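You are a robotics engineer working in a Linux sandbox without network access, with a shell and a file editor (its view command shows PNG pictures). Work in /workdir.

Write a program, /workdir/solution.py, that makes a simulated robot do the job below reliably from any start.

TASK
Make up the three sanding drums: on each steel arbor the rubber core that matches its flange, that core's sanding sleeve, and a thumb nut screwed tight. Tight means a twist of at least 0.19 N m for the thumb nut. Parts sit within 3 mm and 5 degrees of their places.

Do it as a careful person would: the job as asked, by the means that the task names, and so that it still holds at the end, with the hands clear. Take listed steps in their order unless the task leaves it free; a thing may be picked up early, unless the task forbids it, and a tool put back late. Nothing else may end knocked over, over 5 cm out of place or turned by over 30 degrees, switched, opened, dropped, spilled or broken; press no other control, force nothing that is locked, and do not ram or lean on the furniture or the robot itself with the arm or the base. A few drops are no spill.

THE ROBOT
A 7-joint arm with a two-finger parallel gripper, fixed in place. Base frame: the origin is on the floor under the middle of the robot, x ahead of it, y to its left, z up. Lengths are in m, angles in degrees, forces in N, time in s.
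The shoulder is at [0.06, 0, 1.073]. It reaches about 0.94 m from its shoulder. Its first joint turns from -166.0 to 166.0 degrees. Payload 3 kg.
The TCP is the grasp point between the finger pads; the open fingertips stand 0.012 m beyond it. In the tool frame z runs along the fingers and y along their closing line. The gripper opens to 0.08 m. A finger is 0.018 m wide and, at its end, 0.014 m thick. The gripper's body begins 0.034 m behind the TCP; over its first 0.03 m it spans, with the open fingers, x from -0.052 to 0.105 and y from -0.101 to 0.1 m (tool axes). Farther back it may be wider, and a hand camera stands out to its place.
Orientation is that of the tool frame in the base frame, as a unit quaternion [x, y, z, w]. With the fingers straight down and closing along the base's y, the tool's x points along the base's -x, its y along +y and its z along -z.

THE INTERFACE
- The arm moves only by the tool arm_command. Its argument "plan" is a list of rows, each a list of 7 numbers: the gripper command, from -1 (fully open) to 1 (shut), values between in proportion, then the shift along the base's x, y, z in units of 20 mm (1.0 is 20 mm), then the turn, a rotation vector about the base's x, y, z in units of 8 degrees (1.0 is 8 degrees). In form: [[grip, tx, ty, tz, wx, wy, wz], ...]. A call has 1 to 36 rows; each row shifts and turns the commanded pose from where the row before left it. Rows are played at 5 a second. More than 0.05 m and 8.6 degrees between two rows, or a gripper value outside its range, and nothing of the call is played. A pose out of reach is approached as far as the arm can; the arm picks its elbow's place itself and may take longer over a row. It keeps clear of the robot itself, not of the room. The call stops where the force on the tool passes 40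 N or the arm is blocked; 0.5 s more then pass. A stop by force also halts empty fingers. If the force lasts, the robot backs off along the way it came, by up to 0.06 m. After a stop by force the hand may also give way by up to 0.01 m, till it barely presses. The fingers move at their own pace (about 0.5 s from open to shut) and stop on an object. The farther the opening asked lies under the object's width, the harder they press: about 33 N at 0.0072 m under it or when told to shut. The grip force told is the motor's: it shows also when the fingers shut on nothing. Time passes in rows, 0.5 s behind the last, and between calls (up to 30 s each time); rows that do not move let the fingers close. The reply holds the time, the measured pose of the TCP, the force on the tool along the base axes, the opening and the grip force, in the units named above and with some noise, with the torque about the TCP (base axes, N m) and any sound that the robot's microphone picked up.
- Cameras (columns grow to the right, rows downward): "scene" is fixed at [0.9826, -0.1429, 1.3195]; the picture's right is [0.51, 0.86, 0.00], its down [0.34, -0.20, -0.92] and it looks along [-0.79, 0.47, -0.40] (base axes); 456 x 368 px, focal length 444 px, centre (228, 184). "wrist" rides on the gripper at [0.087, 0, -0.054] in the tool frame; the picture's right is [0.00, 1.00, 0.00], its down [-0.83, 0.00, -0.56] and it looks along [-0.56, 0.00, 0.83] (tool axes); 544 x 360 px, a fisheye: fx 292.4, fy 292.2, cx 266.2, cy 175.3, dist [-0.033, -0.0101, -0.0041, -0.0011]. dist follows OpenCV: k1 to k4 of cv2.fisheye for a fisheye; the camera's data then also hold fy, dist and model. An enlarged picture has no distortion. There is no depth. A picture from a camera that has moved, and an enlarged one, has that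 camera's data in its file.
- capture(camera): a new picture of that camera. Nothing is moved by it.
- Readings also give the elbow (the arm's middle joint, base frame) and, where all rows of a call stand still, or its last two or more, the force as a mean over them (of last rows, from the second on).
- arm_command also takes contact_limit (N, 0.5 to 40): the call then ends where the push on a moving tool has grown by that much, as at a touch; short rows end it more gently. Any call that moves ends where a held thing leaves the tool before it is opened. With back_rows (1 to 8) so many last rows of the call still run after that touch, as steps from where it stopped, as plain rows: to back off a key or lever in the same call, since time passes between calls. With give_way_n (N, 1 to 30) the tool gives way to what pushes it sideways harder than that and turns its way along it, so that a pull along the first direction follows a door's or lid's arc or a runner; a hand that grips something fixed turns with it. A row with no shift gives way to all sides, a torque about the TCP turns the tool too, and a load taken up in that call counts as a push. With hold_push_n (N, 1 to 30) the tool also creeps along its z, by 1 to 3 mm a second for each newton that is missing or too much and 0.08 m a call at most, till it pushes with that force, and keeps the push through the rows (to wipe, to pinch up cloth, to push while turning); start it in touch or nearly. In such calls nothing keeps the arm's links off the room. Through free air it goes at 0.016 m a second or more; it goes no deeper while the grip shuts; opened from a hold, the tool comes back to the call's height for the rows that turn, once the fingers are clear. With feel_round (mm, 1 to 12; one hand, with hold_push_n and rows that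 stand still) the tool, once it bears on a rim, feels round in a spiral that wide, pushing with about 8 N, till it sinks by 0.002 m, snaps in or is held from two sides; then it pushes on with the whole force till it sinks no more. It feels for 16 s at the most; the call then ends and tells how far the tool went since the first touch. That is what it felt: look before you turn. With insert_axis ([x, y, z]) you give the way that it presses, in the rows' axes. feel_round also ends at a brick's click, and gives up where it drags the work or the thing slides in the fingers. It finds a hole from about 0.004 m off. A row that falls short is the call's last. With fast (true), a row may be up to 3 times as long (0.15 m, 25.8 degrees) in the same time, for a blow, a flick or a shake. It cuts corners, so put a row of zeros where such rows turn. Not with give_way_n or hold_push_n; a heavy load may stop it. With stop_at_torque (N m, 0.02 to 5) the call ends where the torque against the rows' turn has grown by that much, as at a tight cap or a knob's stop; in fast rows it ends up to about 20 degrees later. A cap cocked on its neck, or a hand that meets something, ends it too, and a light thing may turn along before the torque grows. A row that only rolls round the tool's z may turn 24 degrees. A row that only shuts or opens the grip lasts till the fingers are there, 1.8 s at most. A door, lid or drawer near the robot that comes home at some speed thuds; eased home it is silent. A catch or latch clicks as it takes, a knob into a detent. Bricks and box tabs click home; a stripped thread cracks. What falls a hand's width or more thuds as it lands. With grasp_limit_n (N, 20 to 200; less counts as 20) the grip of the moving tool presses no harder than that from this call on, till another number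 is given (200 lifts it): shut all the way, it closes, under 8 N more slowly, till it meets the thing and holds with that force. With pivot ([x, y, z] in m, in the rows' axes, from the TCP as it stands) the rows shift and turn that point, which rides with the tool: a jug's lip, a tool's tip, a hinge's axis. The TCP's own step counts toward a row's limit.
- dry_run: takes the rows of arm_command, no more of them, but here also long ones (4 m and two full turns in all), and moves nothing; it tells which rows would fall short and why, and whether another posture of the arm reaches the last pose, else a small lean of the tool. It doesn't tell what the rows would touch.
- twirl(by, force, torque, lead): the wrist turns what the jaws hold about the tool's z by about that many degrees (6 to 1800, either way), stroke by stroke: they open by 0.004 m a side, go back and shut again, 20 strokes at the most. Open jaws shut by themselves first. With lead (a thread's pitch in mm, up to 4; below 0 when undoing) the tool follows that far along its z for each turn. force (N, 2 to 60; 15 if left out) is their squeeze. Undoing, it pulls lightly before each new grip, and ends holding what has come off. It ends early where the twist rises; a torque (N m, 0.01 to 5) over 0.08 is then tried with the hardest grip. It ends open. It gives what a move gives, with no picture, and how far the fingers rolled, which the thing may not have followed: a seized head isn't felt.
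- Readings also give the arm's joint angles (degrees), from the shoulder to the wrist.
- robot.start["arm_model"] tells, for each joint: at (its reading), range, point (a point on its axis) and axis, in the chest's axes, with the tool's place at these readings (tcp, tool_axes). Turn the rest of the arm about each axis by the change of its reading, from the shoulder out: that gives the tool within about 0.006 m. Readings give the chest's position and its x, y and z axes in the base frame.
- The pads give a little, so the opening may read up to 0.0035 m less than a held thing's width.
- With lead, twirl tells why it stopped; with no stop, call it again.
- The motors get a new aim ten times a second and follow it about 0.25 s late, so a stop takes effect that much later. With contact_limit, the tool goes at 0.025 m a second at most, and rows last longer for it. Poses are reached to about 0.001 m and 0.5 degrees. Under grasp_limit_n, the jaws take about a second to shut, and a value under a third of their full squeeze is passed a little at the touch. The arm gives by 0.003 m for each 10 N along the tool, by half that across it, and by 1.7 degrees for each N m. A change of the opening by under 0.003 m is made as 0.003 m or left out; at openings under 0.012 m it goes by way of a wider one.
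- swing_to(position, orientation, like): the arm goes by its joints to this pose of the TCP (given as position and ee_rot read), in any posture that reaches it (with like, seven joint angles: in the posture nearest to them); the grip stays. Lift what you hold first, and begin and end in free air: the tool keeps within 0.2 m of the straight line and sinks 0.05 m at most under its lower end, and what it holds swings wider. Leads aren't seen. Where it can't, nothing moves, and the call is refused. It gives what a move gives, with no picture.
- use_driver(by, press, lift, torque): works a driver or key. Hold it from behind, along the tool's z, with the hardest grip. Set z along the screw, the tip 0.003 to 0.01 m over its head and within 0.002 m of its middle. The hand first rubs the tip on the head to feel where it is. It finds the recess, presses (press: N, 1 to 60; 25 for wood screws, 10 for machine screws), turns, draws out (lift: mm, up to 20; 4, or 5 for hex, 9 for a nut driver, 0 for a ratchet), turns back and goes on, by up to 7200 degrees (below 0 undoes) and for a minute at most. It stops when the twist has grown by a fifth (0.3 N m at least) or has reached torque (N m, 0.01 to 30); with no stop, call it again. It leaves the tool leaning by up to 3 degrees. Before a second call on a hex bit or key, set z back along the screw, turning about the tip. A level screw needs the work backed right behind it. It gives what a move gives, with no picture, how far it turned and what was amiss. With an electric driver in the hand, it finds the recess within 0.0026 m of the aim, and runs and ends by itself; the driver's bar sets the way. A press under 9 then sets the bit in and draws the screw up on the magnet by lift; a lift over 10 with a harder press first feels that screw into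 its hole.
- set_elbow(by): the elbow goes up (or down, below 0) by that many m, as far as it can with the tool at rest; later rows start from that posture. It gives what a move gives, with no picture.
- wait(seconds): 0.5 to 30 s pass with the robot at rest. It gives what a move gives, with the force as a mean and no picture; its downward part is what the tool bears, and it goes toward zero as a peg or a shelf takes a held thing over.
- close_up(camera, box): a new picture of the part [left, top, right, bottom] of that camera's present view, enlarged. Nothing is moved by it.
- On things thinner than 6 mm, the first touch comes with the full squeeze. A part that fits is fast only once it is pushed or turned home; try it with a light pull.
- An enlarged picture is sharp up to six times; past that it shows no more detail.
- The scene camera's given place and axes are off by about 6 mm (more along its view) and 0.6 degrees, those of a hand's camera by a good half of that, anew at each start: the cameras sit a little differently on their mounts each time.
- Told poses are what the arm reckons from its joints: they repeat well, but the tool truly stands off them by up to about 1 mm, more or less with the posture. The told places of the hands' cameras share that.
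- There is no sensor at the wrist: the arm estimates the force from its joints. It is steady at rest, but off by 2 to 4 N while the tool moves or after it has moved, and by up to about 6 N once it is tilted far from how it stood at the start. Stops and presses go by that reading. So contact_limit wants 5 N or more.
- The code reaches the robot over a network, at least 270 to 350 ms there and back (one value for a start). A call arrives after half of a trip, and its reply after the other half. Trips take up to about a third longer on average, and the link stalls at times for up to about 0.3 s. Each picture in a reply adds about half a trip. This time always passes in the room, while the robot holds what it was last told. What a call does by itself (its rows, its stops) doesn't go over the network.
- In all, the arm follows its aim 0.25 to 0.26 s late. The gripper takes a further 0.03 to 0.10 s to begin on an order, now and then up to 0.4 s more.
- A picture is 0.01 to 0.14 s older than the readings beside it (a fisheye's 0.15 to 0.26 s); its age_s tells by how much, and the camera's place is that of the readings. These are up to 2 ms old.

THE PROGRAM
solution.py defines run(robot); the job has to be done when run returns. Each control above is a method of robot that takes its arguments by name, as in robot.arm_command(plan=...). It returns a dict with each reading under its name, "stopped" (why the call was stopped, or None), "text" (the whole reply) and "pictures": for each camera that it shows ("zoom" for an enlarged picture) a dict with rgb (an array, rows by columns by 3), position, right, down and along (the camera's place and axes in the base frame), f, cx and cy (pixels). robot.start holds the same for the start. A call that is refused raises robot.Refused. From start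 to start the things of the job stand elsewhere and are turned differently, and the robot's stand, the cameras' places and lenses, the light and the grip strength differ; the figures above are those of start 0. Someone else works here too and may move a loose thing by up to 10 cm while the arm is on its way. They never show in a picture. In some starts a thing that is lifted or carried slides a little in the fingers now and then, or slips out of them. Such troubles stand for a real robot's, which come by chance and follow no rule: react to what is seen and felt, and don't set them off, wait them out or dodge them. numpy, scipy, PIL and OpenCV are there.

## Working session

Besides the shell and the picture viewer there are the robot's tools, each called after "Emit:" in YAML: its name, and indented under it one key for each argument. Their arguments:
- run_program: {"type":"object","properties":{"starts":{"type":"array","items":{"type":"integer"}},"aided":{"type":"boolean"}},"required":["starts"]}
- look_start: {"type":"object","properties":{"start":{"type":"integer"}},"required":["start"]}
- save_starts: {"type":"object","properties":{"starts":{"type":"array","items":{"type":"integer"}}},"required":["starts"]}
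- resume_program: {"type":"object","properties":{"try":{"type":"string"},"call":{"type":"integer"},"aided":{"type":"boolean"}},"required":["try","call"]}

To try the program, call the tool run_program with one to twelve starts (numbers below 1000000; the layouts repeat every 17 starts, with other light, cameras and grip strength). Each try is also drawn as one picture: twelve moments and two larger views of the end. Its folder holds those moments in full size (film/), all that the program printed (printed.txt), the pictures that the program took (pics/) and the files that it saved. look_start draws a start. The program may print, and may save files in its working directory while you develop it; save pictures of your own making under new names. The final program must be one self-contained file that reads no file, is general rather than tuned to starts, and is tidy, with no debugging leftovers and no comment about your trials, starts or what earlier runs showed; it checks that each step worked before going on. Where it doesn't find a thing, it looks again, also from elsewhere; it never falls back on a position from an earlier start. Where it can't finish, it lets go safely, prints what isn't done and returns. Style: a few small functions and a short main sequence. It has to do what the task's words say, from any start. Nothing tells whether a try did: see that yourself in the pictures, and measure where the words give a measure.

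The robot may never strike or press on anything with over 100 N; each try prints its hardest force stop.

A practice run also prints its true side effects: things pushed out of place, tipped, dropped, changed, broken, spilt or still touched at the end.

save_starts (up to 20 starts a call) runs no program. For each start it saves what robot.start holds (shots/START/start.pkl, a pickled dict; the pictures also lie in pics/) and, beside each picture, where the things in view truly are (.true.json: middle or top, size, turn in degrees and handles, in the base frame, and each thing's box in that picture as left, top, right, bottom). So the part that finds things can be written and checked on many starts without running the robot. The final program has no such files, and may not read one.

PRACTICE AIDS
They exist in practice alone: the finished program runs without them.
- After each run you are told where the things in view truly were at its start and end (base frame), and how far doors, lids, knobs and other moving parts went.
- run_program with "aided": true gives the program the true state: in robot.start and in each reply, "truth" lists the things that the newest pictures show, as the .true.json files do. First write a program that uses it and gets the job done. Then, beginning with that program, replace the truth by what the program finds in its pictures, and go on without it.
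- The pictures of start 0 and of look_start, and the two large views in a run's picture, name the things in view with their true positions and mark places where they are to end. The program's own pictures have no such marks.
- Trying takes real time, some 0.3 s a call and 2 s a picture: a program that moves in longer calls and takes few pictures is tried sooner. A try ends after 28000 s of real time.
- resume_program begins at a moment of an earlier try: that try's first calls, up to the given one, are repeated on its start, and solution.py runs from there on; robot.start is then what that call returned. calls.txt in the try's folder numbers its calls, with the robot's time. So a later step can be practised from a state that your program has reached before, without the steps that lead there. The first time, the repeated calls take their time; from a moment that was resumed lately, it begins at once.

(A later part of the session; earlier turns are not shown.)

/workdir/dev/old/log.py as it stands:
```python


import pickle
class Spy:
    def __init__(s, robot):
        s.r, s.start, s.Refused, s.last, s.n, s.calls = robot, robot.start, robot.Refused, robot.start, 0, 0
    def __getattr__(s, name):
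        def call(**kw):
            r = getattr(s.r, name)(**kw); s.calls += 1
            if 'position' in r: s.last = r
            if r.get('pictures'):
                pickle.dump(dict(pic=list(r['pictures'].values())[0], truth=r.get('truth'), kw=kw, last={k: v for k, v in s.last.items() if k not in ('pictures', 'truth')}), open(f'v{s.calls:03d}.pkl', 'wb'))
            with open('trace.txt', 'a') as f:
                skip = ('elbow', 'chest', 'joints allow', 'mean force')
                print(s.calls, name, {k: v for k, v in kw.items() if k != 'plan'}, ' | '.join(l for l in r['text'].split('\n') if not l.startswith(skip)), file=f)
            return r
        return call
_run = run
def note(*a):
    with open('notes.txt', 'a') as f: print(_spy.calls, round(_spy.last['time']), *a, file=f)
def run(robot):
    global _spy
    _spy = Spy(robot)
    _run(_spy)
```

```bash
cd /workdir; cat dev/build.sh; wc -l dev/main.py; sed -n 1,330p dev/main.py
```

```text
# usage: build.sh clean | build.sh "hold=1,nut=1"
cd /workdir/dev
if [ "$1" = clean ]; then grep -v '#dev$' main.py > ../solution.py; else (cat main.py; echo "DEV = dict($1)"; cat log.py) > ../solution.py; fi
python3 -m py_compile ../solution.py; wc -l ../solution.py
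872 dev/main.py
"""Makes up three sanding drums: a core, its sleeve and a tight thumb nut on each arbor of the rack.

Lengths are in metres and angles in degrees. The hand's attitude is a pair (yaw, lean): its fingers always close
along a level line, and a lean above zero raises the camera.
"""
import re
from dataclasses import dataclass, replace
from itertools import product

import cv2
import numpy as np
from scipy import ndimage
from scipy.spatial import ConvexHull, KDTree
from scipy.spatial.transform import Rotation

UP = np.array([0.0, 0.0, 1.0])
SHOULDER = np.array([0.06, 0.0, 1.073])
BENCH = 0.86
TALL = BENCH + 0.1  # only the vice and the sander are higher
HOVER = BENCH + 0.15
STEP = 0.003

# The rack and what is fixed to the bench with it, measured from the middle flange: along the rack, back and up.
SIZES = "small", "medium", "large"
FLANGE_TOP = BENCH + 0.024
FLANGE_RADII = 0.016, 0.022, 0.028
FLANGE_SHIFTS = -0.0775, 0, 0.0885
ARBOR = 0.058
BOARD = (-0.119, 0.135), (-0.033, 0.033), (0.021, 0.021)
SANDER_TABLE = (-0.054, 0.19), (0.17, 0.3), (0.12, 0.12)
SANDER_DISC = (-0.06, 0.2), (0.3, 0.3), (0.12, 0.27)
WORK_AREA = (-0.54, 0.48), (-0.222, 0.3), (0, 0)

# The thumb nut's thread.
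PITCH_MM = 1.25
THREAD = 0.0075
TWIST_ASKED = 0.6
TIGHT = 0.28  # N m; well over the 0.19 that is needed, since the reading is noisy

# The hand as boxes in tool axes that run on backward: x from and to, |y| from and to, z of the front.
FINGER_BOXES = np.array([[-10, 10, 0, 14, 12], [-10, 10, 0, 20, -8], [-10, 10, 0, 27, -16]]) / 1000
BODY_BOXES = np.array([
    [-20, 20, -103, 103, -34], [-25, 25, -103, 103, -48], [-32, 32, -103, 103, -72], [-53, 0, -18, 18, -46],
    [77, 112, -14, 14, -50], [50, 82, -14, 14, -70], [0, 50, -14, 14, -82], [-44, 44, -44, 44, -105],
    [40, 112, -50, 50, -90], [-65, 65, -65, 65, -130]]) / 1000
OPEN = 0.08
PAD = 0.007
YAWS = range(-114, 211, 3)
LEANS = 0, -10, 10, -15, 15, -20, 20, -25, 25, -28, -31, 30, 40, 45, 50
SWEEP = 0.0215  # in a tight place a nut is met off centre, and one finger sweeps it this far to the middle


class Trouble(Exception):
    """A step did not go as planned."""


# ---------------------------------------------------------------- geometry

def best(scored):
    return max(scored, key=lambda entry: entry[0])


def ranked(scored):
    return [thing for _, thing in sorted(scored, key=lambda entry: -entry[0])]


def unit(vector):
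    return vector / np.linalg.norm(vector, axis=-1, keepdims=True)


def heading(angle):
    angle = np.radians(angle)
    return np.stack([np.cos(angle), np.sin(angle), np.zeros_like(angle)], -1)


def apart(points, point):
    """Distance as seen from above."""
    return np.linalg.norm((points - point)[..., :2], axis=-1)


def at_height(point, z):
    return np.array([point[0], point[1], z])


def polar(point):
    """Bearing and distance from the shoulder."""
    x, y, _ = point - SHOULDER
    return np.degrees(np.arctan2(y, x)), np.hypot(x, y)


def around_robot(bearing, distance, z):
    return at_height(SHOULDER + distance * heading(bearing), z)


def attitude(yaw, lean):
    return Rotation.from_euler("ZY", [yaw, 180 + lean], degrees=True)


def frame_round(axis):
    first = unit(np.cross(axis, [0.6, 0.5, 0.62]))
    return np.array([first, np.cross(axis, first), axis])


def lattice(spans, step):
    """Points that fill a box, by level, row and column."""
    ticks = [np.linspace(low, high, round((high - low) / step) + 1) for low, high in spans]
    return np.stack(np.meshgrid(*ticks[::-1], indexing="ij")[::-1], -1)


def square(half):
    return lattice([(-half, half), (-half, half), (0, 0)], STEP)[0]


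CIRCLE = heading(np.arange(0, 360, 6))


# ---------------------------------------------------------------- the parts

@dataclass(frozen=True)
class Kind:
    name: str
    radii: tuple  # by size
    profile: tuple  # rims: height over the middle, inset from the radius
    tone: tuple  # the mix of log colours in which it stands out
    shades: tuple  # least and most of its brightness, red over green and green over blue
    grip: float  # height of the grip over the middle
    squeeze: float


CORE = Kind("core", (0.013, 0.019, 0.025), ((-0.025, 0.0018), (-0.0232, 0), (0.0232, 0), (0.025, 0.0018)),
            (-0.5, 0, 0), ((-3, -0.14, -0.22), (-0.4, 0.06, 0.04)), 0.008, 20)
SLEEVE = Kind("sleeve", (0.016, 0.022, 0.028), ((-0.0245, 0), (0.0245, 0)),
              (1.4, -0.7, -0.7), ((-3, 0.25, -0.03), (-0.35, 0.6, 0.25)), 0.008, 20)
NUT = Kind("nut", (0.0123,) * 3, ((-0.008, 0.0023), (-0.003, 0), (0.008, 0)),
           (0, 1, -1), ((-2, -0.15, 0.36), (0.6, 0.4, 1.3)), 0.002, 200)
KINDS = CORE, SLEEVE, NUT


@dataclass(eq=False)
class Part:
    """A part in the base frame, or in the tool frame while it is held. The axis points to its top."""
    kind: Kind
    radius: float
    centre: np.ndarray
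    axis: np.ndarray

    @property
    def opening(self):
        return 2 * self.radius + 0.012

    def rims(self):
        rings = [(self.radius - inset) * CIRCLE + level * UP for level, inset in self.kind.profile]
        return self.centre + np.vstack(rings) @ frame_round(self.axis)

    def outline(self, eye):
        frame = frame_round(unit(self.centre - eye))
        rims = (self.rims() - eye) @ frame.T
        sides = ConvexHull(rims[:, :2] / rims[:, 2:] * np.linalg.norm(self.centre - eye)).equations
        return self.centre + CIRCLE / (CIRCLE @ sides.T / -sides[:, 2]).max(1, keepdims=True) @ frame


def half_height(kind):
    return kind.profile[-1][0]


# ---------------------------------------------------------------- the robot

class View:
    """A wrist picture. All views share one mount: the camera's place on the hand and the error of its axes."""

    def __init__(self, picture, tcp, mount):
        self.picture, self.tcp, self.mount = picture, tcp, mount
        self.told_axes = np.array([picture[axis] for axis in ("right", "down", "along")])
        self.logs = np.log(cv2.GaussianBlur(picture["rgb"].astype(np.float32), (0, 0), 0.8) + 12)
        if "dist" in picture:
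            rows, columns = np.indices(self.logs.shape[:2])
            right, down = (columns - picture["cx"]) / picture["f"], (rows - picture["cy"]) / picture["f"]
            fingers = (down > 0.2) & (abs(right) > 0.26) | (down > 0.5)
            self.logs[fingers | (np.hypot(right, down) > 0.95)] = np.nan

    @property
    def eye(self):
        return self.tcp + self.mount[:3] @ self.told_axes

    def project(self, points):
        lens, axes = self.picture, cv2.Rodrigues(self.mount[3:])[0] @ self.told_axes
        x, y, z = np.moveaxis((points - self.eye) @ axes.T, -1, 0)
        if "dist" in lens:
            off_axis = np.hypot(x, y) + 1e-12
            angle = np.arctan2(off_axis, z)
            scale = angle * np.polyval([*lens["dist"][::-1], 1], angle ** 2) / off_axis
        else:
            scale = 1 / np.maximum(z, 1e-3)
        return np.stack([lens["cx"] + lens["f"] * x * scale,
                         lens["cy"] + lens.get("fy", lens["f"]) * y * scale], -1) - 0.5


class Hand:
    """Moves the arm in arcs round the robot, and keeps its latest readings."""

    def __init__(self, robot):
        self.robot, self.now, self.opening = robot, robot.start, OPEN
        picture = robot.start["pictures"]["wrist"]
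        offset = picture["position"] - self.place
        self.mount = np.array([picture[axis] @ offset for axis in ("right", "down", "along")] + [0, 0, 0])

    @property
    def place(self):
        return np.array(self.now["position"])

    @property
    def turn(self):
        return Rotation.from_quat(self.now["ee_rot"])

    @property
    def angles(self):
        across, closing, forward = self.turn.as_matrix().T
        lowest = polar(self.place)[0] - 132
        yaw = np.degrees(np.arctan2(-closing[0], closing[1]))
        return (yaw - lowest) % 360 + lowest, np.degrees(np.arctan2(across[2], -forward[2]))

    def grips(self, part):
        return -0.0045 < self.now["grip_width"] - 2 * part.radius < 0.002

    def play(self, steps, **options):
        """Plays steps of shift and turn. Gives the reason if they were stopped."""
        grip = 1 - 2 * self.opening / OPEN
        rows = [[grip, *map(float, np.divide(step, [0.02] * 3 + [8] * 3))] for step in steps]
        for first in range(0, len(rows), 36):
            self.now = self.robot.arm_command(plan=rows[first:first + 36], **options)
            if self.now["stopped"]:
                return self.now["stopped"]

    def steps_to(self, place, angles, pace):
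        start = np.array([*polar(self.place), self.place[2], *self.angles])
        end = np.array([*polar(place), place[2], *angles])
        bearing, out, rise, yaw, lean = end - start
        length = np.linalg.norm([np.radians(bearing) * max(start[1], end[1]), out, rise])
        count = int(max(length / pace, np.hypot(yaw, lean) / 7.5)) + 1
        steps, here, turn = [], self.place, self.turn
        for point in np.linspace(start, end, count + 1)[1:]:
            there, turned = around_robot(*point[:3]), attitude(*point[3:])
            steps.append([*(there - here), *(turned * turn.inv()).as_rotvec(degrees=True)])
            here, turn = there, turned
        return steps

    def move(self, place, angles, pace=0.04):
        if stop := self.play(self.steps_to(place, angles, pace)):
            raise Trouble(stop)

    def creep(self, place, angles):
        """Goes slowly, and no farther than the first touch. Gives the reason if it stopped short."""
        for share, pace in ((0.88, 0.005), (1, 0.003)):
            steps = self.steps_to(self.place + share * (place - self.place), angles, pace)
            if stop := self.play(steps, contact_limit=8):
                return stop

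    def withdraw(self, height):
        self.move(backed_off(self.place, self.turn, max(height, self.place[2])), self.angles, 0.02)

    def jaws(self, opening, **options):
        self.opening = opening
        self.play(np.zeros((3, 6)), **options)

    def rest(self):
        self.now = self.robot.wait(seconds=0.5)

    def look(self):
        self.rest()
        return View(self.robot.capture(camera="wrist")["pictures"]["wrist"], self.place, self.mount)

    def zoom(self, point, radius):
        self.rest()
        lens = dict(self.robot.start["pictures"]["wrist"])
        for axis in ("right", "down", "along"):
            lens[axis] = (self.turn * Rotation.from_quat(self.robot.start["ee_rot"]).inv()).apply(lens[axis])
        wide = View(lens, self.place, self.mount)
        half = max(45, lens["f"] * radius / np.linalg.norm(point - wide.eye))
        size = np.array(lens["rgb"].shape[1::-1])
        middle = np.clip(wide.project(point), 0, size)
        box = np.clip([middle - half, middle + half], 0, size).astype(int).ravel().tolist()
        return View(self.robot.close_up(camera="wrist", box=box)["pictures"]["zoom"], self.place, self.mount)


def backed_off(tcp, turn, height):
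    """The point of that height on the tool's axis."""
    forward = turn.apply(UP)
    return tcp + forward * (height - tcp[2]) / forward[2]


# ---------------------------------------------------------------- outlines in pictures

def sample(image, pixels):
    return cv2.remap(image, pixels.astype(np.float32), None, cv2.INTER_LINEAR, borderValue=(np.nan,) * 4)


def find_edges(view, tone, outline, reach):
    """Where the tone falls most steeply across a closed outline: pixels, normals per metre, contrast."""
    pixels = view.project(outline)
    tangent = np.roll(pixels, -1, 0) - np.roll(pixels, 1, 0)
    normal = tangent[:, ::-1] * [1, -1] / (np.linalg.norm(tangent, axis=1, keepdims=True) + 1e-9)
    normal *= np.sign((normal * (pixels - pixels.mean(0))).sum())
    scale = view.picture["f"] / np.linalg.norm(outline.mean(0) - view.eye)
    span = max(reach * scale, 2) + 2
    offsets = np.arange(-span, span, 0.25)
    profile = sample(view.logs, pixels[:, None] + offsets[:, None] * normal[:, None])
    falls = np.nan_to_num(profile[:, :-12] - profile[:, 12:])
    steepest = (falls @ tone).argmax(1)
    fall = falls[np.arange(len(pixels)), steepest]
    bleed = -fall.mean(1)  # blur shifts an edge toward its darker side
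    return pixels + (offsets[steepest + 6] + bleed)[:, None] * normal, normal / scale, fall @ tone


def fit_outlines(outlines, values, spread, tone, reaches):
    """Adjusts values till outlines(values), pairs of view and outline, lie on edges. Also gives the share that does."""
    def misses(change):
        return np.concatenate([((view.project(outline) - found) * normal).sum(1)
                               for (view, outline), (found, normal, _) in zip(outlines(values + change * spread), edges)])

    change = np.zeros(len(values))
    for reach in reaches:
        edges = [find_edges(view, tone, outline, reach) for view, outline in outlines(values + change * spread)]
        clear = np.clip(np.concatenate([edge[2] for edge in edges]) / 0.08 - 0.5, 0, 1)
        miss = misses(change)
        slopes = np.transpose([(misses(change + nudge) - miss) * 1e3 for nudge in np.eye(len(values)) / 1e3])
        step = 0 * change
        for tolerance in reach * np.geomspace(1, 0.2, 8):
            weighted = slopes.T * clear / (1 + ((miss + slopes @ step) / tolerance) ** 2) ** 2 / (2 * tolerance) ** 2
            step = -np.linalg.solve(weighted @ slopes + np.eye(len(values)), weighted @ miss + change)
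        change += step
```

```bash
cd /workdir; sed -n 330,640p dev/main.py
```

```text
        change += step
    return np.mean(clear * np.exp(-(misses(change) / (reaches[-1] / 2)) ** 2)), values + change * spread


def fit_part(part, views, reaches, shifts, tilts=()):
    """Fits the part to its edges by the shifts and tilts allowed. Also gives the share of its outline that is seen."""
    def moved(values):
        turn = Rotation.from_rotvec(values[len(shifts):] @ np.reshape(tilts, (-1, 3)))
        return replace(part, centre=part.centre + values[:len(shifts)] @ shifts, axis=turn.apply(part.axis))

    def outlines(values):
        trial = moved(values)
        return [(view, trial.outline(view.eye)) for view in views]

    support, values = fit_outlines(outlines, np.zeros(len(shifts) + len(tilts)), 1, part.kind.tone, reaches)
    return support, moved(values)


def seek(part, views, shifts):
    """Moves the part by the shift that gives its outline the most contrast. Also gives that contrast, up to 1."""
    shifts, scores = shifts.reshape(-1, 1, 3), 0
    for view in views:
        outline = part.outline(view.eye)
        inner, outer = (sample(view.logs, view.project(outline + shifts + side * unit(outline - part.centre)))
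                        for side in (-0.003, 0.002))
        scores += np.nan_to_num(np.tanh((inner - outer) @ part.kind.tone / 0.15)).mean(1) / len(views)
    return scores.max(), replace(part, centre=part.centre + shifts[scores.argmax(), 0])


# ---------------------------------------------------------------- finding the rack

def spot_rack(view):
    """The best match for a wooden board with three steel flanges: its score and the flanges."""
    grid, patch, matches = at_height(view.tcp, FLANGE_TOP) + square(0.48), square(0.144), []
    warmth = sample(view.logs[..., 0] - view.logs[..., 2], view.project(grid))
    warmth = np.nan_to_num(warmth, nan=np.nanmedian(warmth))
    for angle in range(0, 360, 3):
        along, back = patch @ heading(angle), patch @ heading(angle + 90)
        outside = np.max([BOARD[0][0] - along, along - BOARD[0][1], abs(back) - BOARD[1][1]], 0)
        flanges, wood = np.outer(FLANGE_SHIFTS, heading(angle)), outside < 0
        for flange, radius in zip(flanges, FLANGE_RADII):
            wood &= apart(patch, flange) > radius
        match = cv2.matchTemplate(warmth, np.float32(wood), cv2.TM_CCOEFF_NORMED, mask=np.float32(outside < 0.008))
        _, score, _, (column, row) = cv2.minMaxLoc(np.where(abs(match) < 1, match, 0))
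        matches.append((score, grid[row + len(patch) // 2, column + len(patch) // 2] + flanges))
    return best(matches)


def fit_flanges(mount, views, flanges):
    """Fits the flanges, and with them the camera's mount, to pairs of size and view."""
    def placed(values):
        mount[:] = values[6:]
        return np.c_[values[:6].reshape(3, 2), [FLANGE_TOP] * 3]

    def outlines(values):
        return [(view, placed(values)[size] + FLANGE_RADII[size] * CIRCLE) for size, view in views]

    support, values = fit_outlines(outlines, np.r_[flanges[:, :2].ravel(), mount], np.repeat([0.01, 0.005], 6),
                                   (-1, 0, 1), (0.012, 0.008, 0.004, 0.002, 0.001))
    return support, placed(values)


def measure_rack(hand, flanges):
    """Measures the flanges from three sides, far and then near. Gives None where they are not borne out."""
    views, mount = [], hand.mount.copy()
    for height, stops in ((0.24, ((1, -80), (1, 40), (1, 160))), (0.095, ((2, 160), (1, 120), (0, 40), (1, -80)))):
        for over, yaw in stops:
            hand.move(flanges[over] + height * UP, (polar(flanges[1])[0] + yaw, 0))
            views += [(size, hand.zoom(flanges[size], 0.045)) for size in range(3) if abs(size - over) < 2]
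        support, flanges = fit_flanges(hand.mount, views, flanges)
        note("rack", support, flanges * 1000, (hand.mount - mount) * 1000)  #dev
        if support < 0.4:
            hand.mount[:] = mount
            return None
    return flanges


def find_rack(hand):
    """Looks for the rack where the scene camera is aimed, and then to both sides of that."""
    scene = hand.robot.start["pictures"]["scene"]
    ray = scene["along"] + 0.17 * scene["down"]
    bearing, _ = polar(scene["position"] + ray * (BENCH - scene["position"][2]) / ray[2])
    for aside, distance in product((0, 30, -30, 60, -60), (0.48, 0.62)):
        hand.move(around_robot(bearing + aside, distance, BENCH + 0.32), (bearing + aside, 15))
        score, flanges = spot_rack(hand.look())
        note("spot", score)  #dev
        if score > 0.55 and (flanges := measure_rack(hand, flanges)) is not None:
            return flanges
    raise Trouble("the rack with the arbors was not found")


# ---------------------------------------------------------------- finding the parts and what stands round them

def survey(hand, middle, stops):
    """Pictures from three arcs over the rack; the outer arc looks back toward the robot."""
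    bearing, distance = polar(middle)
    distance = np.clip(distance, 0.44, 0.62)
    bearings, views = bearing + np.degrees(np.linspace(-0.3, 0.3, stops) / distance), []
    hand.opening = OPEN
    hand.move(at_height(hand.place, BENCH + 0.28), hand.angles)
    for out, yaw, lean in ((0.09, 165, 25), (0.05, 0, 10), (-0.1, 0, 10)):
        for bearing in bearings:
            hand.move(around_robot(bearing, distance + out, BENCH + 0.3), (bearing + yaw, lean))
            views.append(hand.look())
        bearings = bearings[::-1]
    return views


def coloured(view, kind, known):
    """Which pixels have this kind's colour, but for those of its parts that are known."""
    shades = (view.logs - np.nanmedian(view.logs[::4, ::4], (0, 1))) @ [[1 / 3, 1, 0], [1 / 3, -1, 1], [1 / 3, 0, -1]]
    mask = np.float32(np.all((shades > kind.shades[0]) & (shades < kind.shades[1]), -1))
    for part in known:
        if part.kind is kind:
            cv2.fillConvexPoly(mask, np.int32(view.project(1.15 * part.outline(view.eye) - 0.15 * part.centre)), 0)
    return mask + 0 * view.logs[..., 0]


def colour_spots(masks, grid, heights, radius):
    """The places over the grid that many of the views show in that colour, each after its share of the views."""
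    shares = []
    for height in heights:
        votes = np.array([sample(mask, view.project(grid + height * UP)) for view, mask in masks.items()])
        share = np.nansum(votes, 0) / np.maximum(np.isfinite(votes).sum(0), 2)
        shares.append(ndimage.gaussian_filter(share, 0.6 * radius / STEP))
    share, spots = np.max(shares, 0), grid + np.take(heights, np.argmax(shares, 0))[..., None] * UP
    peaks = (share == ndimage.maximum_filter(share, 7)) & (share > 0.12)
    return zip(share[peaks], spots[peaks])


def colour_share(part, masks):
    """How much of the part's wall has its colour."""
    normals = CIRCLE @ frame_round(part.axis)
    wall = part.centre + (part.radius - 0.0025) * normals
    hits = np.array([sample(mask, view.project(wall[None]))[0] for view, mask in masks.items()])
    facing = np.array([(unit(view.eye - wall) * normals).sum(1).clip(0) ** 2 for view in masks])
    return np.nansum(hits * facing) / (facing[np.isfinite(hits)].sum() + 1e-6)


def standing_parts(kind, views, grid):
    """The parts of one kind that stand on the bench."""
    masks, found, parts = {view: coloured(view, kind, []) for view in views}, [], []
    for _, spot in colour_spots(masks, grid, [half_height(kind)], kind.radii[1]):
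        near = ranked((-apart(view.eye, spot), view) for view in views
                      if np.isfinite(sample(view.logs, view.project(spot + 0.02 * CIRCLE[None]))).all())[:6]
        if len(near) > 1:
            score, part = best(seek(Part(kind, radius, spot, UP), near, square(0.024)) for radius in set(kind.radii))
            if score > 0.55 and colour_share(part, masks) > 0.3:
                found.append((score, fit_part(part, near, (0.004, 0.004), 0.01 * np.eye(3)[:2])[1]))
    note(kind.name, *[x for s, p in sorted(found, key=lambda f: -f[0]) for x in (s, p)])  #dev
    for part in ranked(found):
        wanted = sum(other.radius == part.radius for other in parts) < kind.radii.count(part.radius)
        if wanted and all(apart(part.centre, other.centre) > 0.015 for other in parts):
            parts.append(part)
    return parts


def posture(part, views):
    """How a part near that place stands, lies or leans. Also gives the share of its outline that is seen."""
    axes = [UP] + [attitude(yaw, tilt).apply(-UP) for tilt in (30, 60, 90) for yaw in range(0, 360, 30)]
    shifts = lattice([(-0.016, 0.016), (-0.016, 0.016), (-0.016, 0.044)], 0.004)
    trials = ranked(seek(replace(part, axis=axis), views, shifts) for axis in axes)
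    support, part = best(fit_part(replace(trial, axis=way * trial.axis), views, (0.006, 0.004, 0.002, 0.001, 0.001),
                                  0.005 * np.eye(3), 0.3 * frame_round(trial.axis)[:2])
                         for trial in trials[:6] for way in (1, -1))
    note("   posture", support, part)  #dev
    axis = part.axis.round() if abs(part.axis[2]) > 0.99 else part.axis
    return support, replace(part, axis=axis if part.kind is NUT or axis[2] > 0 else -axis)


def inspect(hand, bench, part):
    """Measures a part from three sides."""
    over, views = at_height(bench.clear_of_sander(part.centre), HOVER), []
    for yaw in (-70, 45, 160):
        hand.move(over, (polar(over)[0] + yaw, 0))
        views.append(hand.zoom(part.centre + 0.015 * UP, part.radius + 0.05))
    return posture(part, views)


def look_closely(hand, part):
    """Where exactly the part under the hand is."""
    views = [hand.zoom(part.centre, part.radius + 0.04)]
    support, found = best(fit_part(guess, views, (0.004, 0.002, 0.001), 0.01 * np.eye(3)[:2])
                          for guess in (part, seek(part, views, square(0.015))[1]))
    note("close", support, found, (found.centre - part.centre) * 1000)  #dev
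    if support < 0.35:
        raise Trouble(f"the {part.kind.name} is no longer where it was")
    return found


def agreement(views, grid):
    """How well the fine detail of the views matches, were it lying at the grid's points."""
    total = power = count = 0
    for view in views:
        flat = sample(view.logs[..., 0], view.project(grid))
        detail = flat - cv2.GaussianBlur(flat, (5, 5), 0)
        count += np.isfinite(detail)
        detail = np.nan_to_num(detail)
        detail /= np.sqrt(cv2.GaussianBlur(detail ** 2, (7, 7), 0) + 0.012 ** 2)
        total, power = total + detail, power + detail ** 2
    return cv2.GaussianBlur((total ** 2 - power) / (count * (count - 1) + 6), (0, 0), 1.5)


def relief(views, grid):
    """Points on the edges of whatever stands on the bench."""
    heights = np.arange(0, 0.17, 0.004)
    scores = np.array([agreement(views, grid + height * UP) for height in heights])
    likely = (scores == ndimage.maximum_filter1d(scores, 9, axis=0)) & (scores > 0.2)
    levels, rows, columns = np.nonzero(likely)
    points, scores, votes = grid[rows, columns] + np.outer(heights[levels], UP), scores[likely], 0
    for view in views:
        top = np.zeros(view.logs.shape[:2])
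        pixels = tuple(np.clip(view.project(points)[:, ::-1], 0, np.subtract(top.shape, 1)).astype(int).T)
        np.maximum.at(top, pixels, scores)
        votes += np.isfinite(view.logs[pixels][:, 0]) * np.sign(scores - 0.75 * ndimage.maximum_filter(top, 3)[pixels])
    return points[(votes > 1) & (levels > 0)]


class Bench:
    """What is known of the bench: the rack, the loose and the fitted parts, and the clutter round them."""

    def __init__(self, hand):
        self.flanges = find_rack(hand)
        along = unit(self.flanges[2] - self.flanges[0])
        self.middle, self.axes = at_height(self.flanges[1], BENCH), np.array([along, np.cross(UP, along), UP])
        self.grid = self.middle + lattice(WORK_AREA, STEP)[0] @ self.axes
        views = survey(hand, self.middle, 5)
        self.loose = [part for kind in KINDS for part in standing_parts(kind, views, self.grid)]
        self.fitted, self.failed_turns = [], []
        self.review(views)
        dump(flanges=self.flanges, mount=hand.mount)  #dev

    def seat(self, kind, size):
        foot = self.flanges[size] + (kind is NUT) * 2 * half_height(CORE) * UP
        return Part(kind, kind.radii[size], foot + half_height(kind) * UP, UP)

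    def clear_of_sander(self, point):
        return point - max((point - self.middle) @ self.axes[1] - 0.13, 0) * self.axes[1]

    def known_points(self):
        fixtures = np.vstack([lattice(spans, 0.007).reshape(-1, 3) for spans in (BOARD, SANDER_TABLE, SANDER_DISC)])
        tips = [flange + ARBOR * UP + 0.004 * CIRCLE[::3] for flange in self.flanges]
        return np.vstack([self.middle + fixtures @ self.axes, *tips, *(part.rims() for part in self.loose + self.fitted)])

    def review(self, views):
        """Forgets the loose parts that are no longer where they were, and maps the clutter."""
        masks = {kind: {view: coloured(view, kind, []) for view in views} for kind in KINDS}
        note("still", *[colour_share(part, masks[part.kind]) for part in self.loose])  #dev
        self.loose = [part for part in self.loose if colour_share(part, masks[part.kind]) > 0.3]
        points = relief(views, self.grid)
        gaps, _ = KDTree(self.known_points()[:, :2]).query(points[:, :2])
        self.clutter = points[gaps > 0.01]
        for part in self.loose + self.fitted:
            self.account_for(part)

    def account_for(self, part):
        """Takes the part's own edges out of the clutter."""
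        sides = ConvexHull(part.rims()[:, :2]).equations
        outside = (self.clutter[:, :2] @ sides[:, :2].T + sides[:, 2]).max(1) > 0.008
        self.clutter = self.clutter[outside | (self.clutter[:, 2] > TALL)]

    def obstacles(self, near, reach):
        """The points round a place that the hand must not meet, and how sure each is."""
        known = self.known_points()
        points, weights = np.vstack([known, self.clutter]), np.repeat([1, 0.2], [len(known), len(self.clutter)])
        return points[apart(points, near) < reach], weights[apart(points, near) < reach]

    def free_spots(self):
        """Places beside the rack with the most room round them."""
        spots = self.middle + lattice([(-0.24, 0.24), (-0.12, 0.09), (0, 0)], 0.03).reshape(-1, 3) @ self.axes
        room, _ = KDTree(self.obstacles(self.middle, 1)[0][:, :2]).query(spots[:, :2], [3])
        return spots[np.argsort(-room[:, 0])[:12]]


# ---------------------------------------------------------------- planning

def risk(obstacles, tcp, turn, opening, sweep=0):
    """Rates how hard the hand would meet things, or the end of its reach, on its way along its axis to that pose."""
    (points, weights), axes = obstacles, turn.as_matrix()
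    boxes = np.vstack([BODY_BOXES, FINGER_BOXES + [0, 0, opening / 2, opening / 2 + abs(sweep), 0]]).T
    wrist = tcp - 0.207 * axes[:, 2]
    wrist += 0.088 * unit(axes[:, :2] @ ((SHOULDER - wrist) @ axes[:, :2]))
    local = (points - tcp) @ axes
    near = (local[:, 2] < 0.03) & (abs(local[:, :2]).max(1) < 0.14)
    x, y, z = local[near].T[..., None]
    gaps = np.max([boxes[0] - x, x - boxes[1], boxes[2] - abs(y), abs(y) - boxes[3], z - boxes[4]], 0).clip(0)
    berths = np.where(points[near, 2] > TALL, 0.003, 0.001)
    lowest = tcp[2] + (BODY_BOXES[:, :2] * axes[2, 0] + BODY_BOXES[:, 4:] * axes[2, 2]).min()
    return (weights[near] @ np.exp(-gaps.min(1) / berths)
            + 0.3 * np.exp(-gaps[:, :len(BODY_BOXES)].min(initial=1) / 0.01)
            + 0.3 * weights @ (np.linalg.norm(points - wrist, axis=1) < 0.08)
            + 30 * np.exp((BENCH - lowest) / 0.0015)
            + np.exp((np.linalg.norm(wrist - SHOULDER) - 0.695) / 0.005))


def awkward(yaw):
    """Rates a yaw, counted from the bearing, by how far the wrist has to roll for it."""
    return abs(yaw - 45) / 1000 + max(abs(yaw - 45) - 135, 0) / 20


def grip_place(part, turn, sweep):
    tcp = part.centre + part.kind.grip * part.axis - turn.apply([0, sweep, PAD])
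    slope, _, drop = abs(turn.as_matrix()[2])
    return at_height(tcp, max(tcp[2], part.rims()[:, 2].min() + 0.004 + 0.009 * slope + 0.012 * drop))


def in_hand(part, tcp, turn):
    """The part in the tool frame, once the fingers have centred it."""
    centre, axis = turn.inv().apply([part.centre - tcp, part.axis]) * [1, 0, 1]
    return replace(part, centre=centre, axis=unit(axis))
```

```bash
cd /workdir; sed -n 640,1000p dev/main.py; cat dev/log.py; cat dev/data.py; cat dev/ed.py
```

```text
def upright_lean(held):
    return np.degrees(np.arctan2(held.axis[0], -held.axis[2]))


def resting_lean(held):
    """The lean at which the held part can best be stood or laid on the bench, and by how much it then tips."""
    leans = upright_lean(held) - np.array([0, 90]) * np.sign(upright_lean(held))
    possible = leans.clip(-28, 50)
    return min(zip(possible, abs(leans - possible)), key=lambda pair: pair[1])


def plan_put(bench, held, centre, lean, next_leans=()):
    """The merit and the attitude of the best way to put the held part there, with room to come back at other leans."""
    obstacles, bearing, options = bench.obstacles(centre, 0.33), polar(centre)[0], []
    for yaw in YAWS[::3]:
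        turns = [attitude(bearing + yaw, each) for each in (lean, *next_leans)]
        tcp = centre - turns[0].apply(held.centre)
        options.append((-sum(risk(obstacles, tcp, turn, held.opening) for turn in turns) - awkward(yaw),
                        (bearing + yaw, lean)))
    return best(options)


def plan_route(bench, held, seat):
    """The merit of this hold, and the attitude for the arbor, or None where the part is better taken up anew."""
    detour = -4 - resting_lean(held)[1] ** 2 / 50, None
    lean = upright_lean(held)
    return best([detour, plan_put(bench, held, seat.centre, lean)]) if abs(lean) < 64 else detour


def plan_grasp(bench, part, seat):
    """The part with its axis toward the end that is to be its top, and the attitude and sweep to take it with."""
    obstacles, bearing = bench.obstacles(part.centre, 0.33), polar(part.centre)[0]
    ends = [part] if part.kind is NUT or part.axis[2] > 0.7 else [part, replace(part, axis=-part.axis)]
    choice, routes = (-np.inf,), {}
    for sweep, lean, end, yaw in product((0, SWEEP, -SWEEP) if part.kind is NUT else [0], LEANS, ends, YAWS):
        merit = -awkward(yaw) - abs(lean) / 40 - 2 * bool(sweep)
        if abs(heading(bearing + yaw + 90) @ end.axis) < 0.03 and merit > choice[0]:
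            turn = attitude(bearing + yaw, lean)
            tcp = grip_place(end, turn, sweep)
            held = in_hand(end, tcp, turn)
            if (key := round(upright_lean(held))) not in routes:
                routes[key] = plan_route(bench, held, seat)[0]
            merit += routes[key] - risk(obstacles, tcp, turn, part.opening, sweep)
            merit -= sum(5 * np.exp(-(turn * failed.inv()).magnitude() / 0.4) for failed in bench.failed_turns)
            choice = best([choice, (merit, end, (bearing + yaw, lean), sweep)])
    note("plan", choice[0], choice[2][0] - bearing, choice[2][1], choice[3], choice[1])  #dev
    return choice[1:]


# ---------------------------------------------------------------- handling

def grip(hand, bench, part, angles, sweep=0):
    """Comes down on the part along the tool's axis and shuts the fingers on it. Gives the part as it is held."""
    turn, hand.opening = attitude(*angles), part.opening + 2 * abs(sweep)
    hand.move(backed_off(grip_place(part, turn, sweep), turn, max(HOVER, part.centre[2] + 0.06)), angles)
    part = look_closely(hand, part)
    tcp = grip_place(part, turn, sweep)
    if apart(hand.place, above := backed_off(tcp, turn, hand.place[2])) > 0.004:
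        hand.move(above, angles)
    if not (stop := hand.creep(tcp, angles)):
        hand.jaws(0, grasp_limit_n=part.kind.squeeze)
    note("grip", hand.now["grip_width"], hand.now["finger_force"], (hand.place - tcp) * 1000, stop)  #dev
    if not hand.grips(part):
        bench.failed_turns.append(turn)
        raise Trouble(stop or f"the fingers did not close on the {part.kind.name}")
    return in_hand(part, hand.place, hand.turn)


def lift(hand, bench, held, lean):
    """Draws the hand back till the part clears all that stands near, at this lean and at that one."""
    top = bench.obstacles(hand.place, 0.12)[0][:, 2].max(initial=FLANGE_TOP + ARBOR)
    hang = np.linalg.norm(held.centre) + half_height(held.kind) + max(abs(hand.angles[1]), abs(lean)) / 1000
    hand.withdraw(min(top + 0.02, HOVER) + hang)


def lower(hand, held, centre, angles):
    """Carries the part over that place and lowers it till it bears. Gives where the tool is meant to end."""
    tcp = centre - attitude(*angles).apply(held.centre)
    hand.move(at_height(tcp, hand.place[2]), angles, 0.03)
    dev_hold(hand, held)  #dev
    hand.creep(tcp - 0.002 * UP, angles)
    note("lower", angles[0] - polar(centre)[0], angles[1], (hand.place - tcp) * 1000, hand.now["stopped"])  #dev
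    if not hand.grips(held):
        raise Trouble(f"the {held.kind.name} slipped out of the fingers")
    return tcp


def release(hand, part):
    hand.jaws(part.opening)
    hand.withdraw(HOVER + max(-hand.angles[1] - 25, 0) / 500)


def slide_on(hand, held, centre, angles):
    """Lowers the part on its arbor and feels for the hole where it bears early. Gives whether it went on."""
    tcp = lower(hand, held, centre, angles)
    if held.kind is NUT or hand.place[2] > tcp[2] + 0.008:
        hand.play(np.zeros((10, 6)), hold_push_n=8, feel_round=4, insert_axis=[0, 0, -1])
        note("feel", (hand.place - tcp) * 1000, hand.now["stopped"], hand.now["text"].split("\n")[-2:])  #dev
    if hand.place[2] > tcp[2] + 0.042:
        return False
    if hand.place[2] > tcp[2] + 0.008:
        hand.creep(at_height(hand.place, tcp[2]), angles)
        note("on", (hand.place - tcp) * 1000, hand.now["stopped"])  #dev
    return True


def set_aside(hand, bench, held):
    """Stands or lays the part on a free spot of the bench, to take it up in a better way."""
    lean, _ = resting_lean(held)
    turn = attitude(0, lean)
    rise = (turn.apply(held.centre)[2] - turn.apply(held.rims())[:, 2].min() + 0.001) * UP
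    plans = [(*plan_put(bench, held, spot + rise, lean, [45]), spot + rise) for spot in bench.free_spots()]
    _, angles, centre = best(plans)
    note("aside", _, centre * 1000)  #dev
    lower(hand, held, centre, angles)


def bring(hand, bench, part, seat):
    """Takes the part to its arbor, or to a spot from where that is easier. Gives whether it is on the arbor."""
    seat = replace(seat, centre=seat.centre + (seat.kind is NUT) * THREAD * UP)
    held = grip(hand, bench, *plan_grasp(bench, part, seat))
    _, angles = plan_route(bench, held, seat)
    lift(hand, bench, held, angles[1] if angles else 0)
    dev_mishap(hand, bench, held, seat)  #dev
    height = hand.place[2]
    went_on = angles is not None and slide_on(hand, held, seat.centre, angles)
    if not went_on:
        hand.move(at_height(hand.place, height), hand.angles, 0.02)
        set_aside(hand, bench, held)
    release(hand, held)
    return went_on


def twirl(hand):
    """Turns the nut on. Gives the twist at which it would turn no more, or zero where it still ran."""
    hand.now = hand.robot.twirl(by=1440, force=15, torque=TWIST_ASKED, lead=PITCH_MM)
    stop = hand.now["stopped"] or ""
    note("twirl", hand.place[2] * 1000 - 951, hand.now.get("fingers rolled"), stop, dev_nut(hand))  #dev
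    told = re.search(r"([\d.]+) N m", stop)
    return float(told[1]) if told else TWIST_ASKED * ("rose to the torque" in stop)


def tighten(hand, bench, nut, seat):
    """Screws the nut down on the core, till it has twice been felt to be tight."""
    held, times_tight = grip(hand, bench, nut, (polar(seat.centre)[0] + 90, 0)), 0
    for _ in range(9):
        times_tight += twirl(hand) >= TIGHT
        if times_tight == 2:
            return release(hand, nut)
        if hand.now["grip_width"] < nut.radius or hand.place[2] - held.centre[2] < seat.centre[2] - 0.003:
            break
    raise Trouble("the nut did not come tight")


def seated(part, seat, slack):
    """Whether the part is on its arbor, and no higher than that over its seat."""
    return part.axis[2] > 0.99 and apart(part.centre, seat.centre) < 0.003 and part.centre[2] < seat.centre[2] + slack


def confirm(hand, seat, rise=0):
    """Checks from above that the part is on its arbor, that high over its seat."""
    part = replace(seat, centre=seat.centre + rise * UP)
    hand.move(at_height(seat.centre, HOVER), (hand.angles[0], 0))
    views = [hand.zoom(part.centre, part.radius + 0.04)]
    support, found = fit_part(part, views, (0.003, 0.002, 0.001), np.diag([0.001, 0.001, 0.003]))
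    note("confirm", support, found, (found.centre - part.centre) * 1000)  #dev
    if support < 0.3 or not seated(found, part, 0.003):
        raise Trouble(f"the {seat.kind.name} is not seen in its place")
    return part


def search(hand, bench, seat):
    """Looks over the bench again and then closely at whatever might be the part, the nearest first."""
    last_seen = hand.place
    for stops in (5, 6):
        views = survey(hand, bench.middle, stops)
        bench.review(views)
        masks = {view: coloured(view, seat.kind, bench.loose + bench.fitted) for view in views}
        spots = colour_spots(masks, bench.grid, np.arange(0.008, 0.1, 0.008), seat.radius)
        spots = list(spots); note("spots", *[x for s, p in sorted(spots, key=lambda e: -e[0] + apart(e[1], last_seen))[:5] for x in (s, p * 1000)])  #dev
        for spot in ranked((share - apart(spot, last_seen), spot) for share, spot in spots)[:stops - 1]:
            support, part = inspect(hand, bench, replace(seat, centre=spot))
            if support > 0.4:
                bench.account_for(part)
                return part
    return None


def let_go(hand, part):
    """Sets down what the hand may still hold, and gets clear."""
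    if hand.grips(part):
        hand.creep(at_height(hand.place, BENCH + 0.02), hand.angles)
    release(hand, part)


def fit(hand, bench, seat):
    """Gets one part home on its arbor, finding it anew after each mishap. Gives whether that was done."""
    part = next((part for part in bench.loose if (part.kind, part.radius) == (seat.kind, seat.radius)), None)
    bench.loose, bench.failed_turns = [other for other in bench.loose if other is not part], []
    rise = THREAD if seat.kind is NUT else 0
    for _ in range(7):
        try:
            if not (part := part or search(hand, bench, seat)):
                print(f"A {seat.kind.name} was not found.")
                break
            if not seated(part, seat, rise + 0.003):
                part = bring(hand, bench, part, seat) and confirm(hand, seat, rise)
            if part and seat.kind is NUT:
                tighten(hand, bench, part, seat)
                confirm(hand, seat)
            if part:
                bench.fitted.append(seat)
                return True
        except Trouble as trouble:
            print(f"Trouble with a {seat.kind.name}: {trouble}")
            note("TROUBLE", trouble)  #dev
            part = None
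            let_go(hand, seat)
    return False


def run(robot):
    hand = Hand(robot)
    bench = Bench(hand)
    todo = [list(KINDS) for _ in SIZES]
    for _, kind, size in product(range(2), KINDS, range(len(SIZES))):
        if todo[size][:1] == [kind] and fit(hand, bench, bench.seat(kind, size)):
            todo[size].remove(kind)
    hand.withdraw(BENCH + 0.3)
    for name, kinds in zip(SIZES, todo):
        print(f"The {name} drum", f"is not done: {', '.join(kind.name for kind in kinds)}." if kinds else "is done.")


import pickle, re, time
class Spy:
    def __init__(s, robot):
        s.r, s.start, s.Refused, s.last, s.n, s.calls, s.truth = robot, robot.start, robot.Refused, robot.start, 0, 0, None
    def __getattr__(s, name):
        def call(**kw):
            r = getattr(s.r, name)(**kw); s.calls += 1
            if 'position' in r: s.last = r
            if r.get('pictures'):
                s.truth = r.get('truth')
                pickle.dump(dict(pic=list(r['pictures'].values())[0], truth=r.get('truth'), kw=kw, last={k: v for k, v in s.last.items() if k not in ('pictures', 'truth')}), open(f'v{s.calls:04d}.pkl', 'wb'))
            with open('trace.txt', 'a') as f:
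                skip = ('elbow', 'chest', 'joints allow', 'mean force')
                print(s.calls, name, {k: v for k, v in kw.items() if k != 'plan'}, ' | '.join(l for l in r['text'].split('\n') if not l.startswith(skip)), file=f)
            return r
        return call
def true_of(p):
    T = [t for t in _spy.truth or [] if p.kind.name in t['name']]
    return min(T, key=lambda t: np.linalg.norm(t['centre'] - p.centre)) if T else None
def fmt(a):
    if isinstance(a, Part):
        t = true_of(a)
        tail = f" err {fmt((a.centre - t['centre']) * 1000)} truetilt {t.get('tilt')}" if t and np.linalg.norm(t['centre'] - a.centre) < 0.03 else ''
        return f"<{a.kind.name}{a.radius * 2000:.0f} {fmt(a.centre * 1000)} tilt {np.degrees(np.arccos(np.clip(a.axis[2], -1, 1))):.0f}{tail}>"
    if isinstance(a, np.ndarray): return '[' + ' '.join('%.1f' % x for x in a.ravel()) + ']'
    if isinstance(a, (float, np.floating)): return '%.3g' % a
    return re.sub(r'; the commanded pose.*|stopped in row \d+: ', '', str(a))[:110]
def note(*a):
    with open('notes.txt', 'a') as f: print(_spy.calls, round(_spy.last['time']), *map(fmt, a), file=f)
def dump(**kw): pickle.dump(kw, open('cal.pkl', 'wb'))
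def dev_hold(hand, held):
    part = replace(held, centre=hand.place + hand.turn.apply(held.centre), axis=hand.turn.apply(held.axis))
    if DEV.get('hold'):
        hand.zoom(part.centre, part.radius + 0.035)
        part = replace(held, centre=hand.place + hand.turn.apply(held.centre), axis=hand.turn.apply(held.axis))
        note('hold', part, held.centre * 1000, held.axis * 100)
def dev_nut(hand):
    if not DEV.get('nut'): return ''
    _spy.capture(camera='wrist'); t = true_of(Part(NUT, 0, hand.place, UP))
    return t and (t['centre'][2], t['yaw'], t['tilt'])
_mishaps = set()
def dev_mishap(hand, bench, held, seat):
    key = held.kind.name, round(seat.centre[0], 2), round(seat.centre[1], 2)
    if key in _mishaps or _rng.random() > DEV.get('mishap', 0): return _mishaps.add(key)
    _mishaps.add(key)
    place = hand.place + _rng.random() * (at_height(seat.centre, hand.place[2]) - hand.place)
    hand.move(place, (hand.angles[0], _rng.uniform(0, 40)))
    note('MISHAP')
    hand.jaws(held.opening)
    raise Trouble('practice drop')
if DEV.get('notwirl'):
    def tighten(hand, bench, nut, seat): seat.centre = nut.centre
_run = run
def run(robot):
    global _spy, _rng
    _spy = Spy(robot); _rng = np.random.default_rng(int(robot.start['pictures']['wrist']['rgb'].sum()))
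    _run(_spy)
import pickle,glob,cv2,numpy as np,sys,re,time
np.set_printoptions(precision=2,suppress=True,linewidth=170)
def source():
    import types
    m=types.ModuleType('m'); sys.modules['m']=m; g=m.__dict__
    exec(open('/workdir/dev/main.py').read()+'\nDEV={}\n'+open('/workdir/dev/log.py').read(),g)
    class S: truth=None
    g['_spy']=S; g['note']=lambda *a: print(*map(g['fmt'],a)); g['dump']=lambda **k:0
    return {k:v for k,v in g.items() if not k.startswith('__')}
G=source(); globals().update(G)
def pics(run):
    return {int(re.search(r'v(\d+)\.pkl',f)[1]):f for f in glob.glob(run+'/v*.pkl')}
def views_of(run,calls):
    cal=pickle.load(open(run+'/cal.pkl','rb')); P=pics(run); V=[]
    for c in calls:
        d=pickle.load(open(P[c],'rb')); v=View(d['pic'],np.array(d['last']['position']),cal['mount']); v.truth=d['truth']; v.last=d['last']; V.append(v)
    G['_spy'].truth=[t for v in V for t in v.truth or []]
    return V
def last_views(run,end=99999,n=15):
    return views_of(run,sorted(c for c in pics(run) if c<=end)[-n:])
def bench_of(run,views):
    cal=pickle.load(open(run+'/cal.pkl','rb')); m=sys.modules['m']
    m.find_rack=lambda h: cal['flanges']; m.survey=lambda *a: views
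    class H: mount=cal['mount']
    return Bench(H)
RUNS=sorted(glob.glob('/workdir/runs/015_*'))
def crop(view,parts,half=None,tone=None,size=270):
    px=view.project(parts[0].outline(view.eye)); c=px.mean(0); half=half or np.abs(px-c).max()*1.5
    s=size/(2*half); M=np.float32([[s,0,size/2-s*c[0]],[0,s,size/2-s*c[1]]])
    im=np.ascontiguousarray(view.picture['rgb'][...,::-1])
    if tone is not None:
        t=np.nan_to_num(view.logs@tone); t=t-np.median(t); im=cv2.cvtColor(np.uint8(np.clip(60+t*300,0,255)),cv2.COLOR_GRAY2BGR)
    im=cv2.warpAffine(im,M,(size,size),flags=cv2.INTER_CUBIC)
    for p,col in zip(parts,[(0,255,0),(255,0,255),(255,255,0)]):
        for q in view.project(p.outline(view.eye)): cv2.circle(im,tuple(np.int32((q-c)*s+size/2).tolist()),1,col,-1)
    return im
def sheet(ims,cols,name='/tmp/m.png'):
    ims=list(ims)
    while len(ims)%cols: ims.append(ims[0]*0)
    cv2.imwrite(name,np.vstack([np.hstack(ims[i:i+cols]) for i in range(0,len(ims),cols)]))
s=open('/workdir/dev/main.py').read()
def rep(a,b):
    global s
    assert s.count(a)==1,(s.count(a),a); s=s.replace(a,b); open('/workdir/dev/main.py','w').write(s)
def fn(name,new):
    """replace a whole top-level function or method"""
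    import re
    global s
    m=re.search(r'^( *)def %s\(.*\n(?:\1 +.*\n|\n(?=\1 +\S))*'%name,s,re.M); assert m,name
    s=s[:m.start()]+new.lstrip('\n')+s[m.end():]; open('/workdir/dev/main.py','w').write(s)
```

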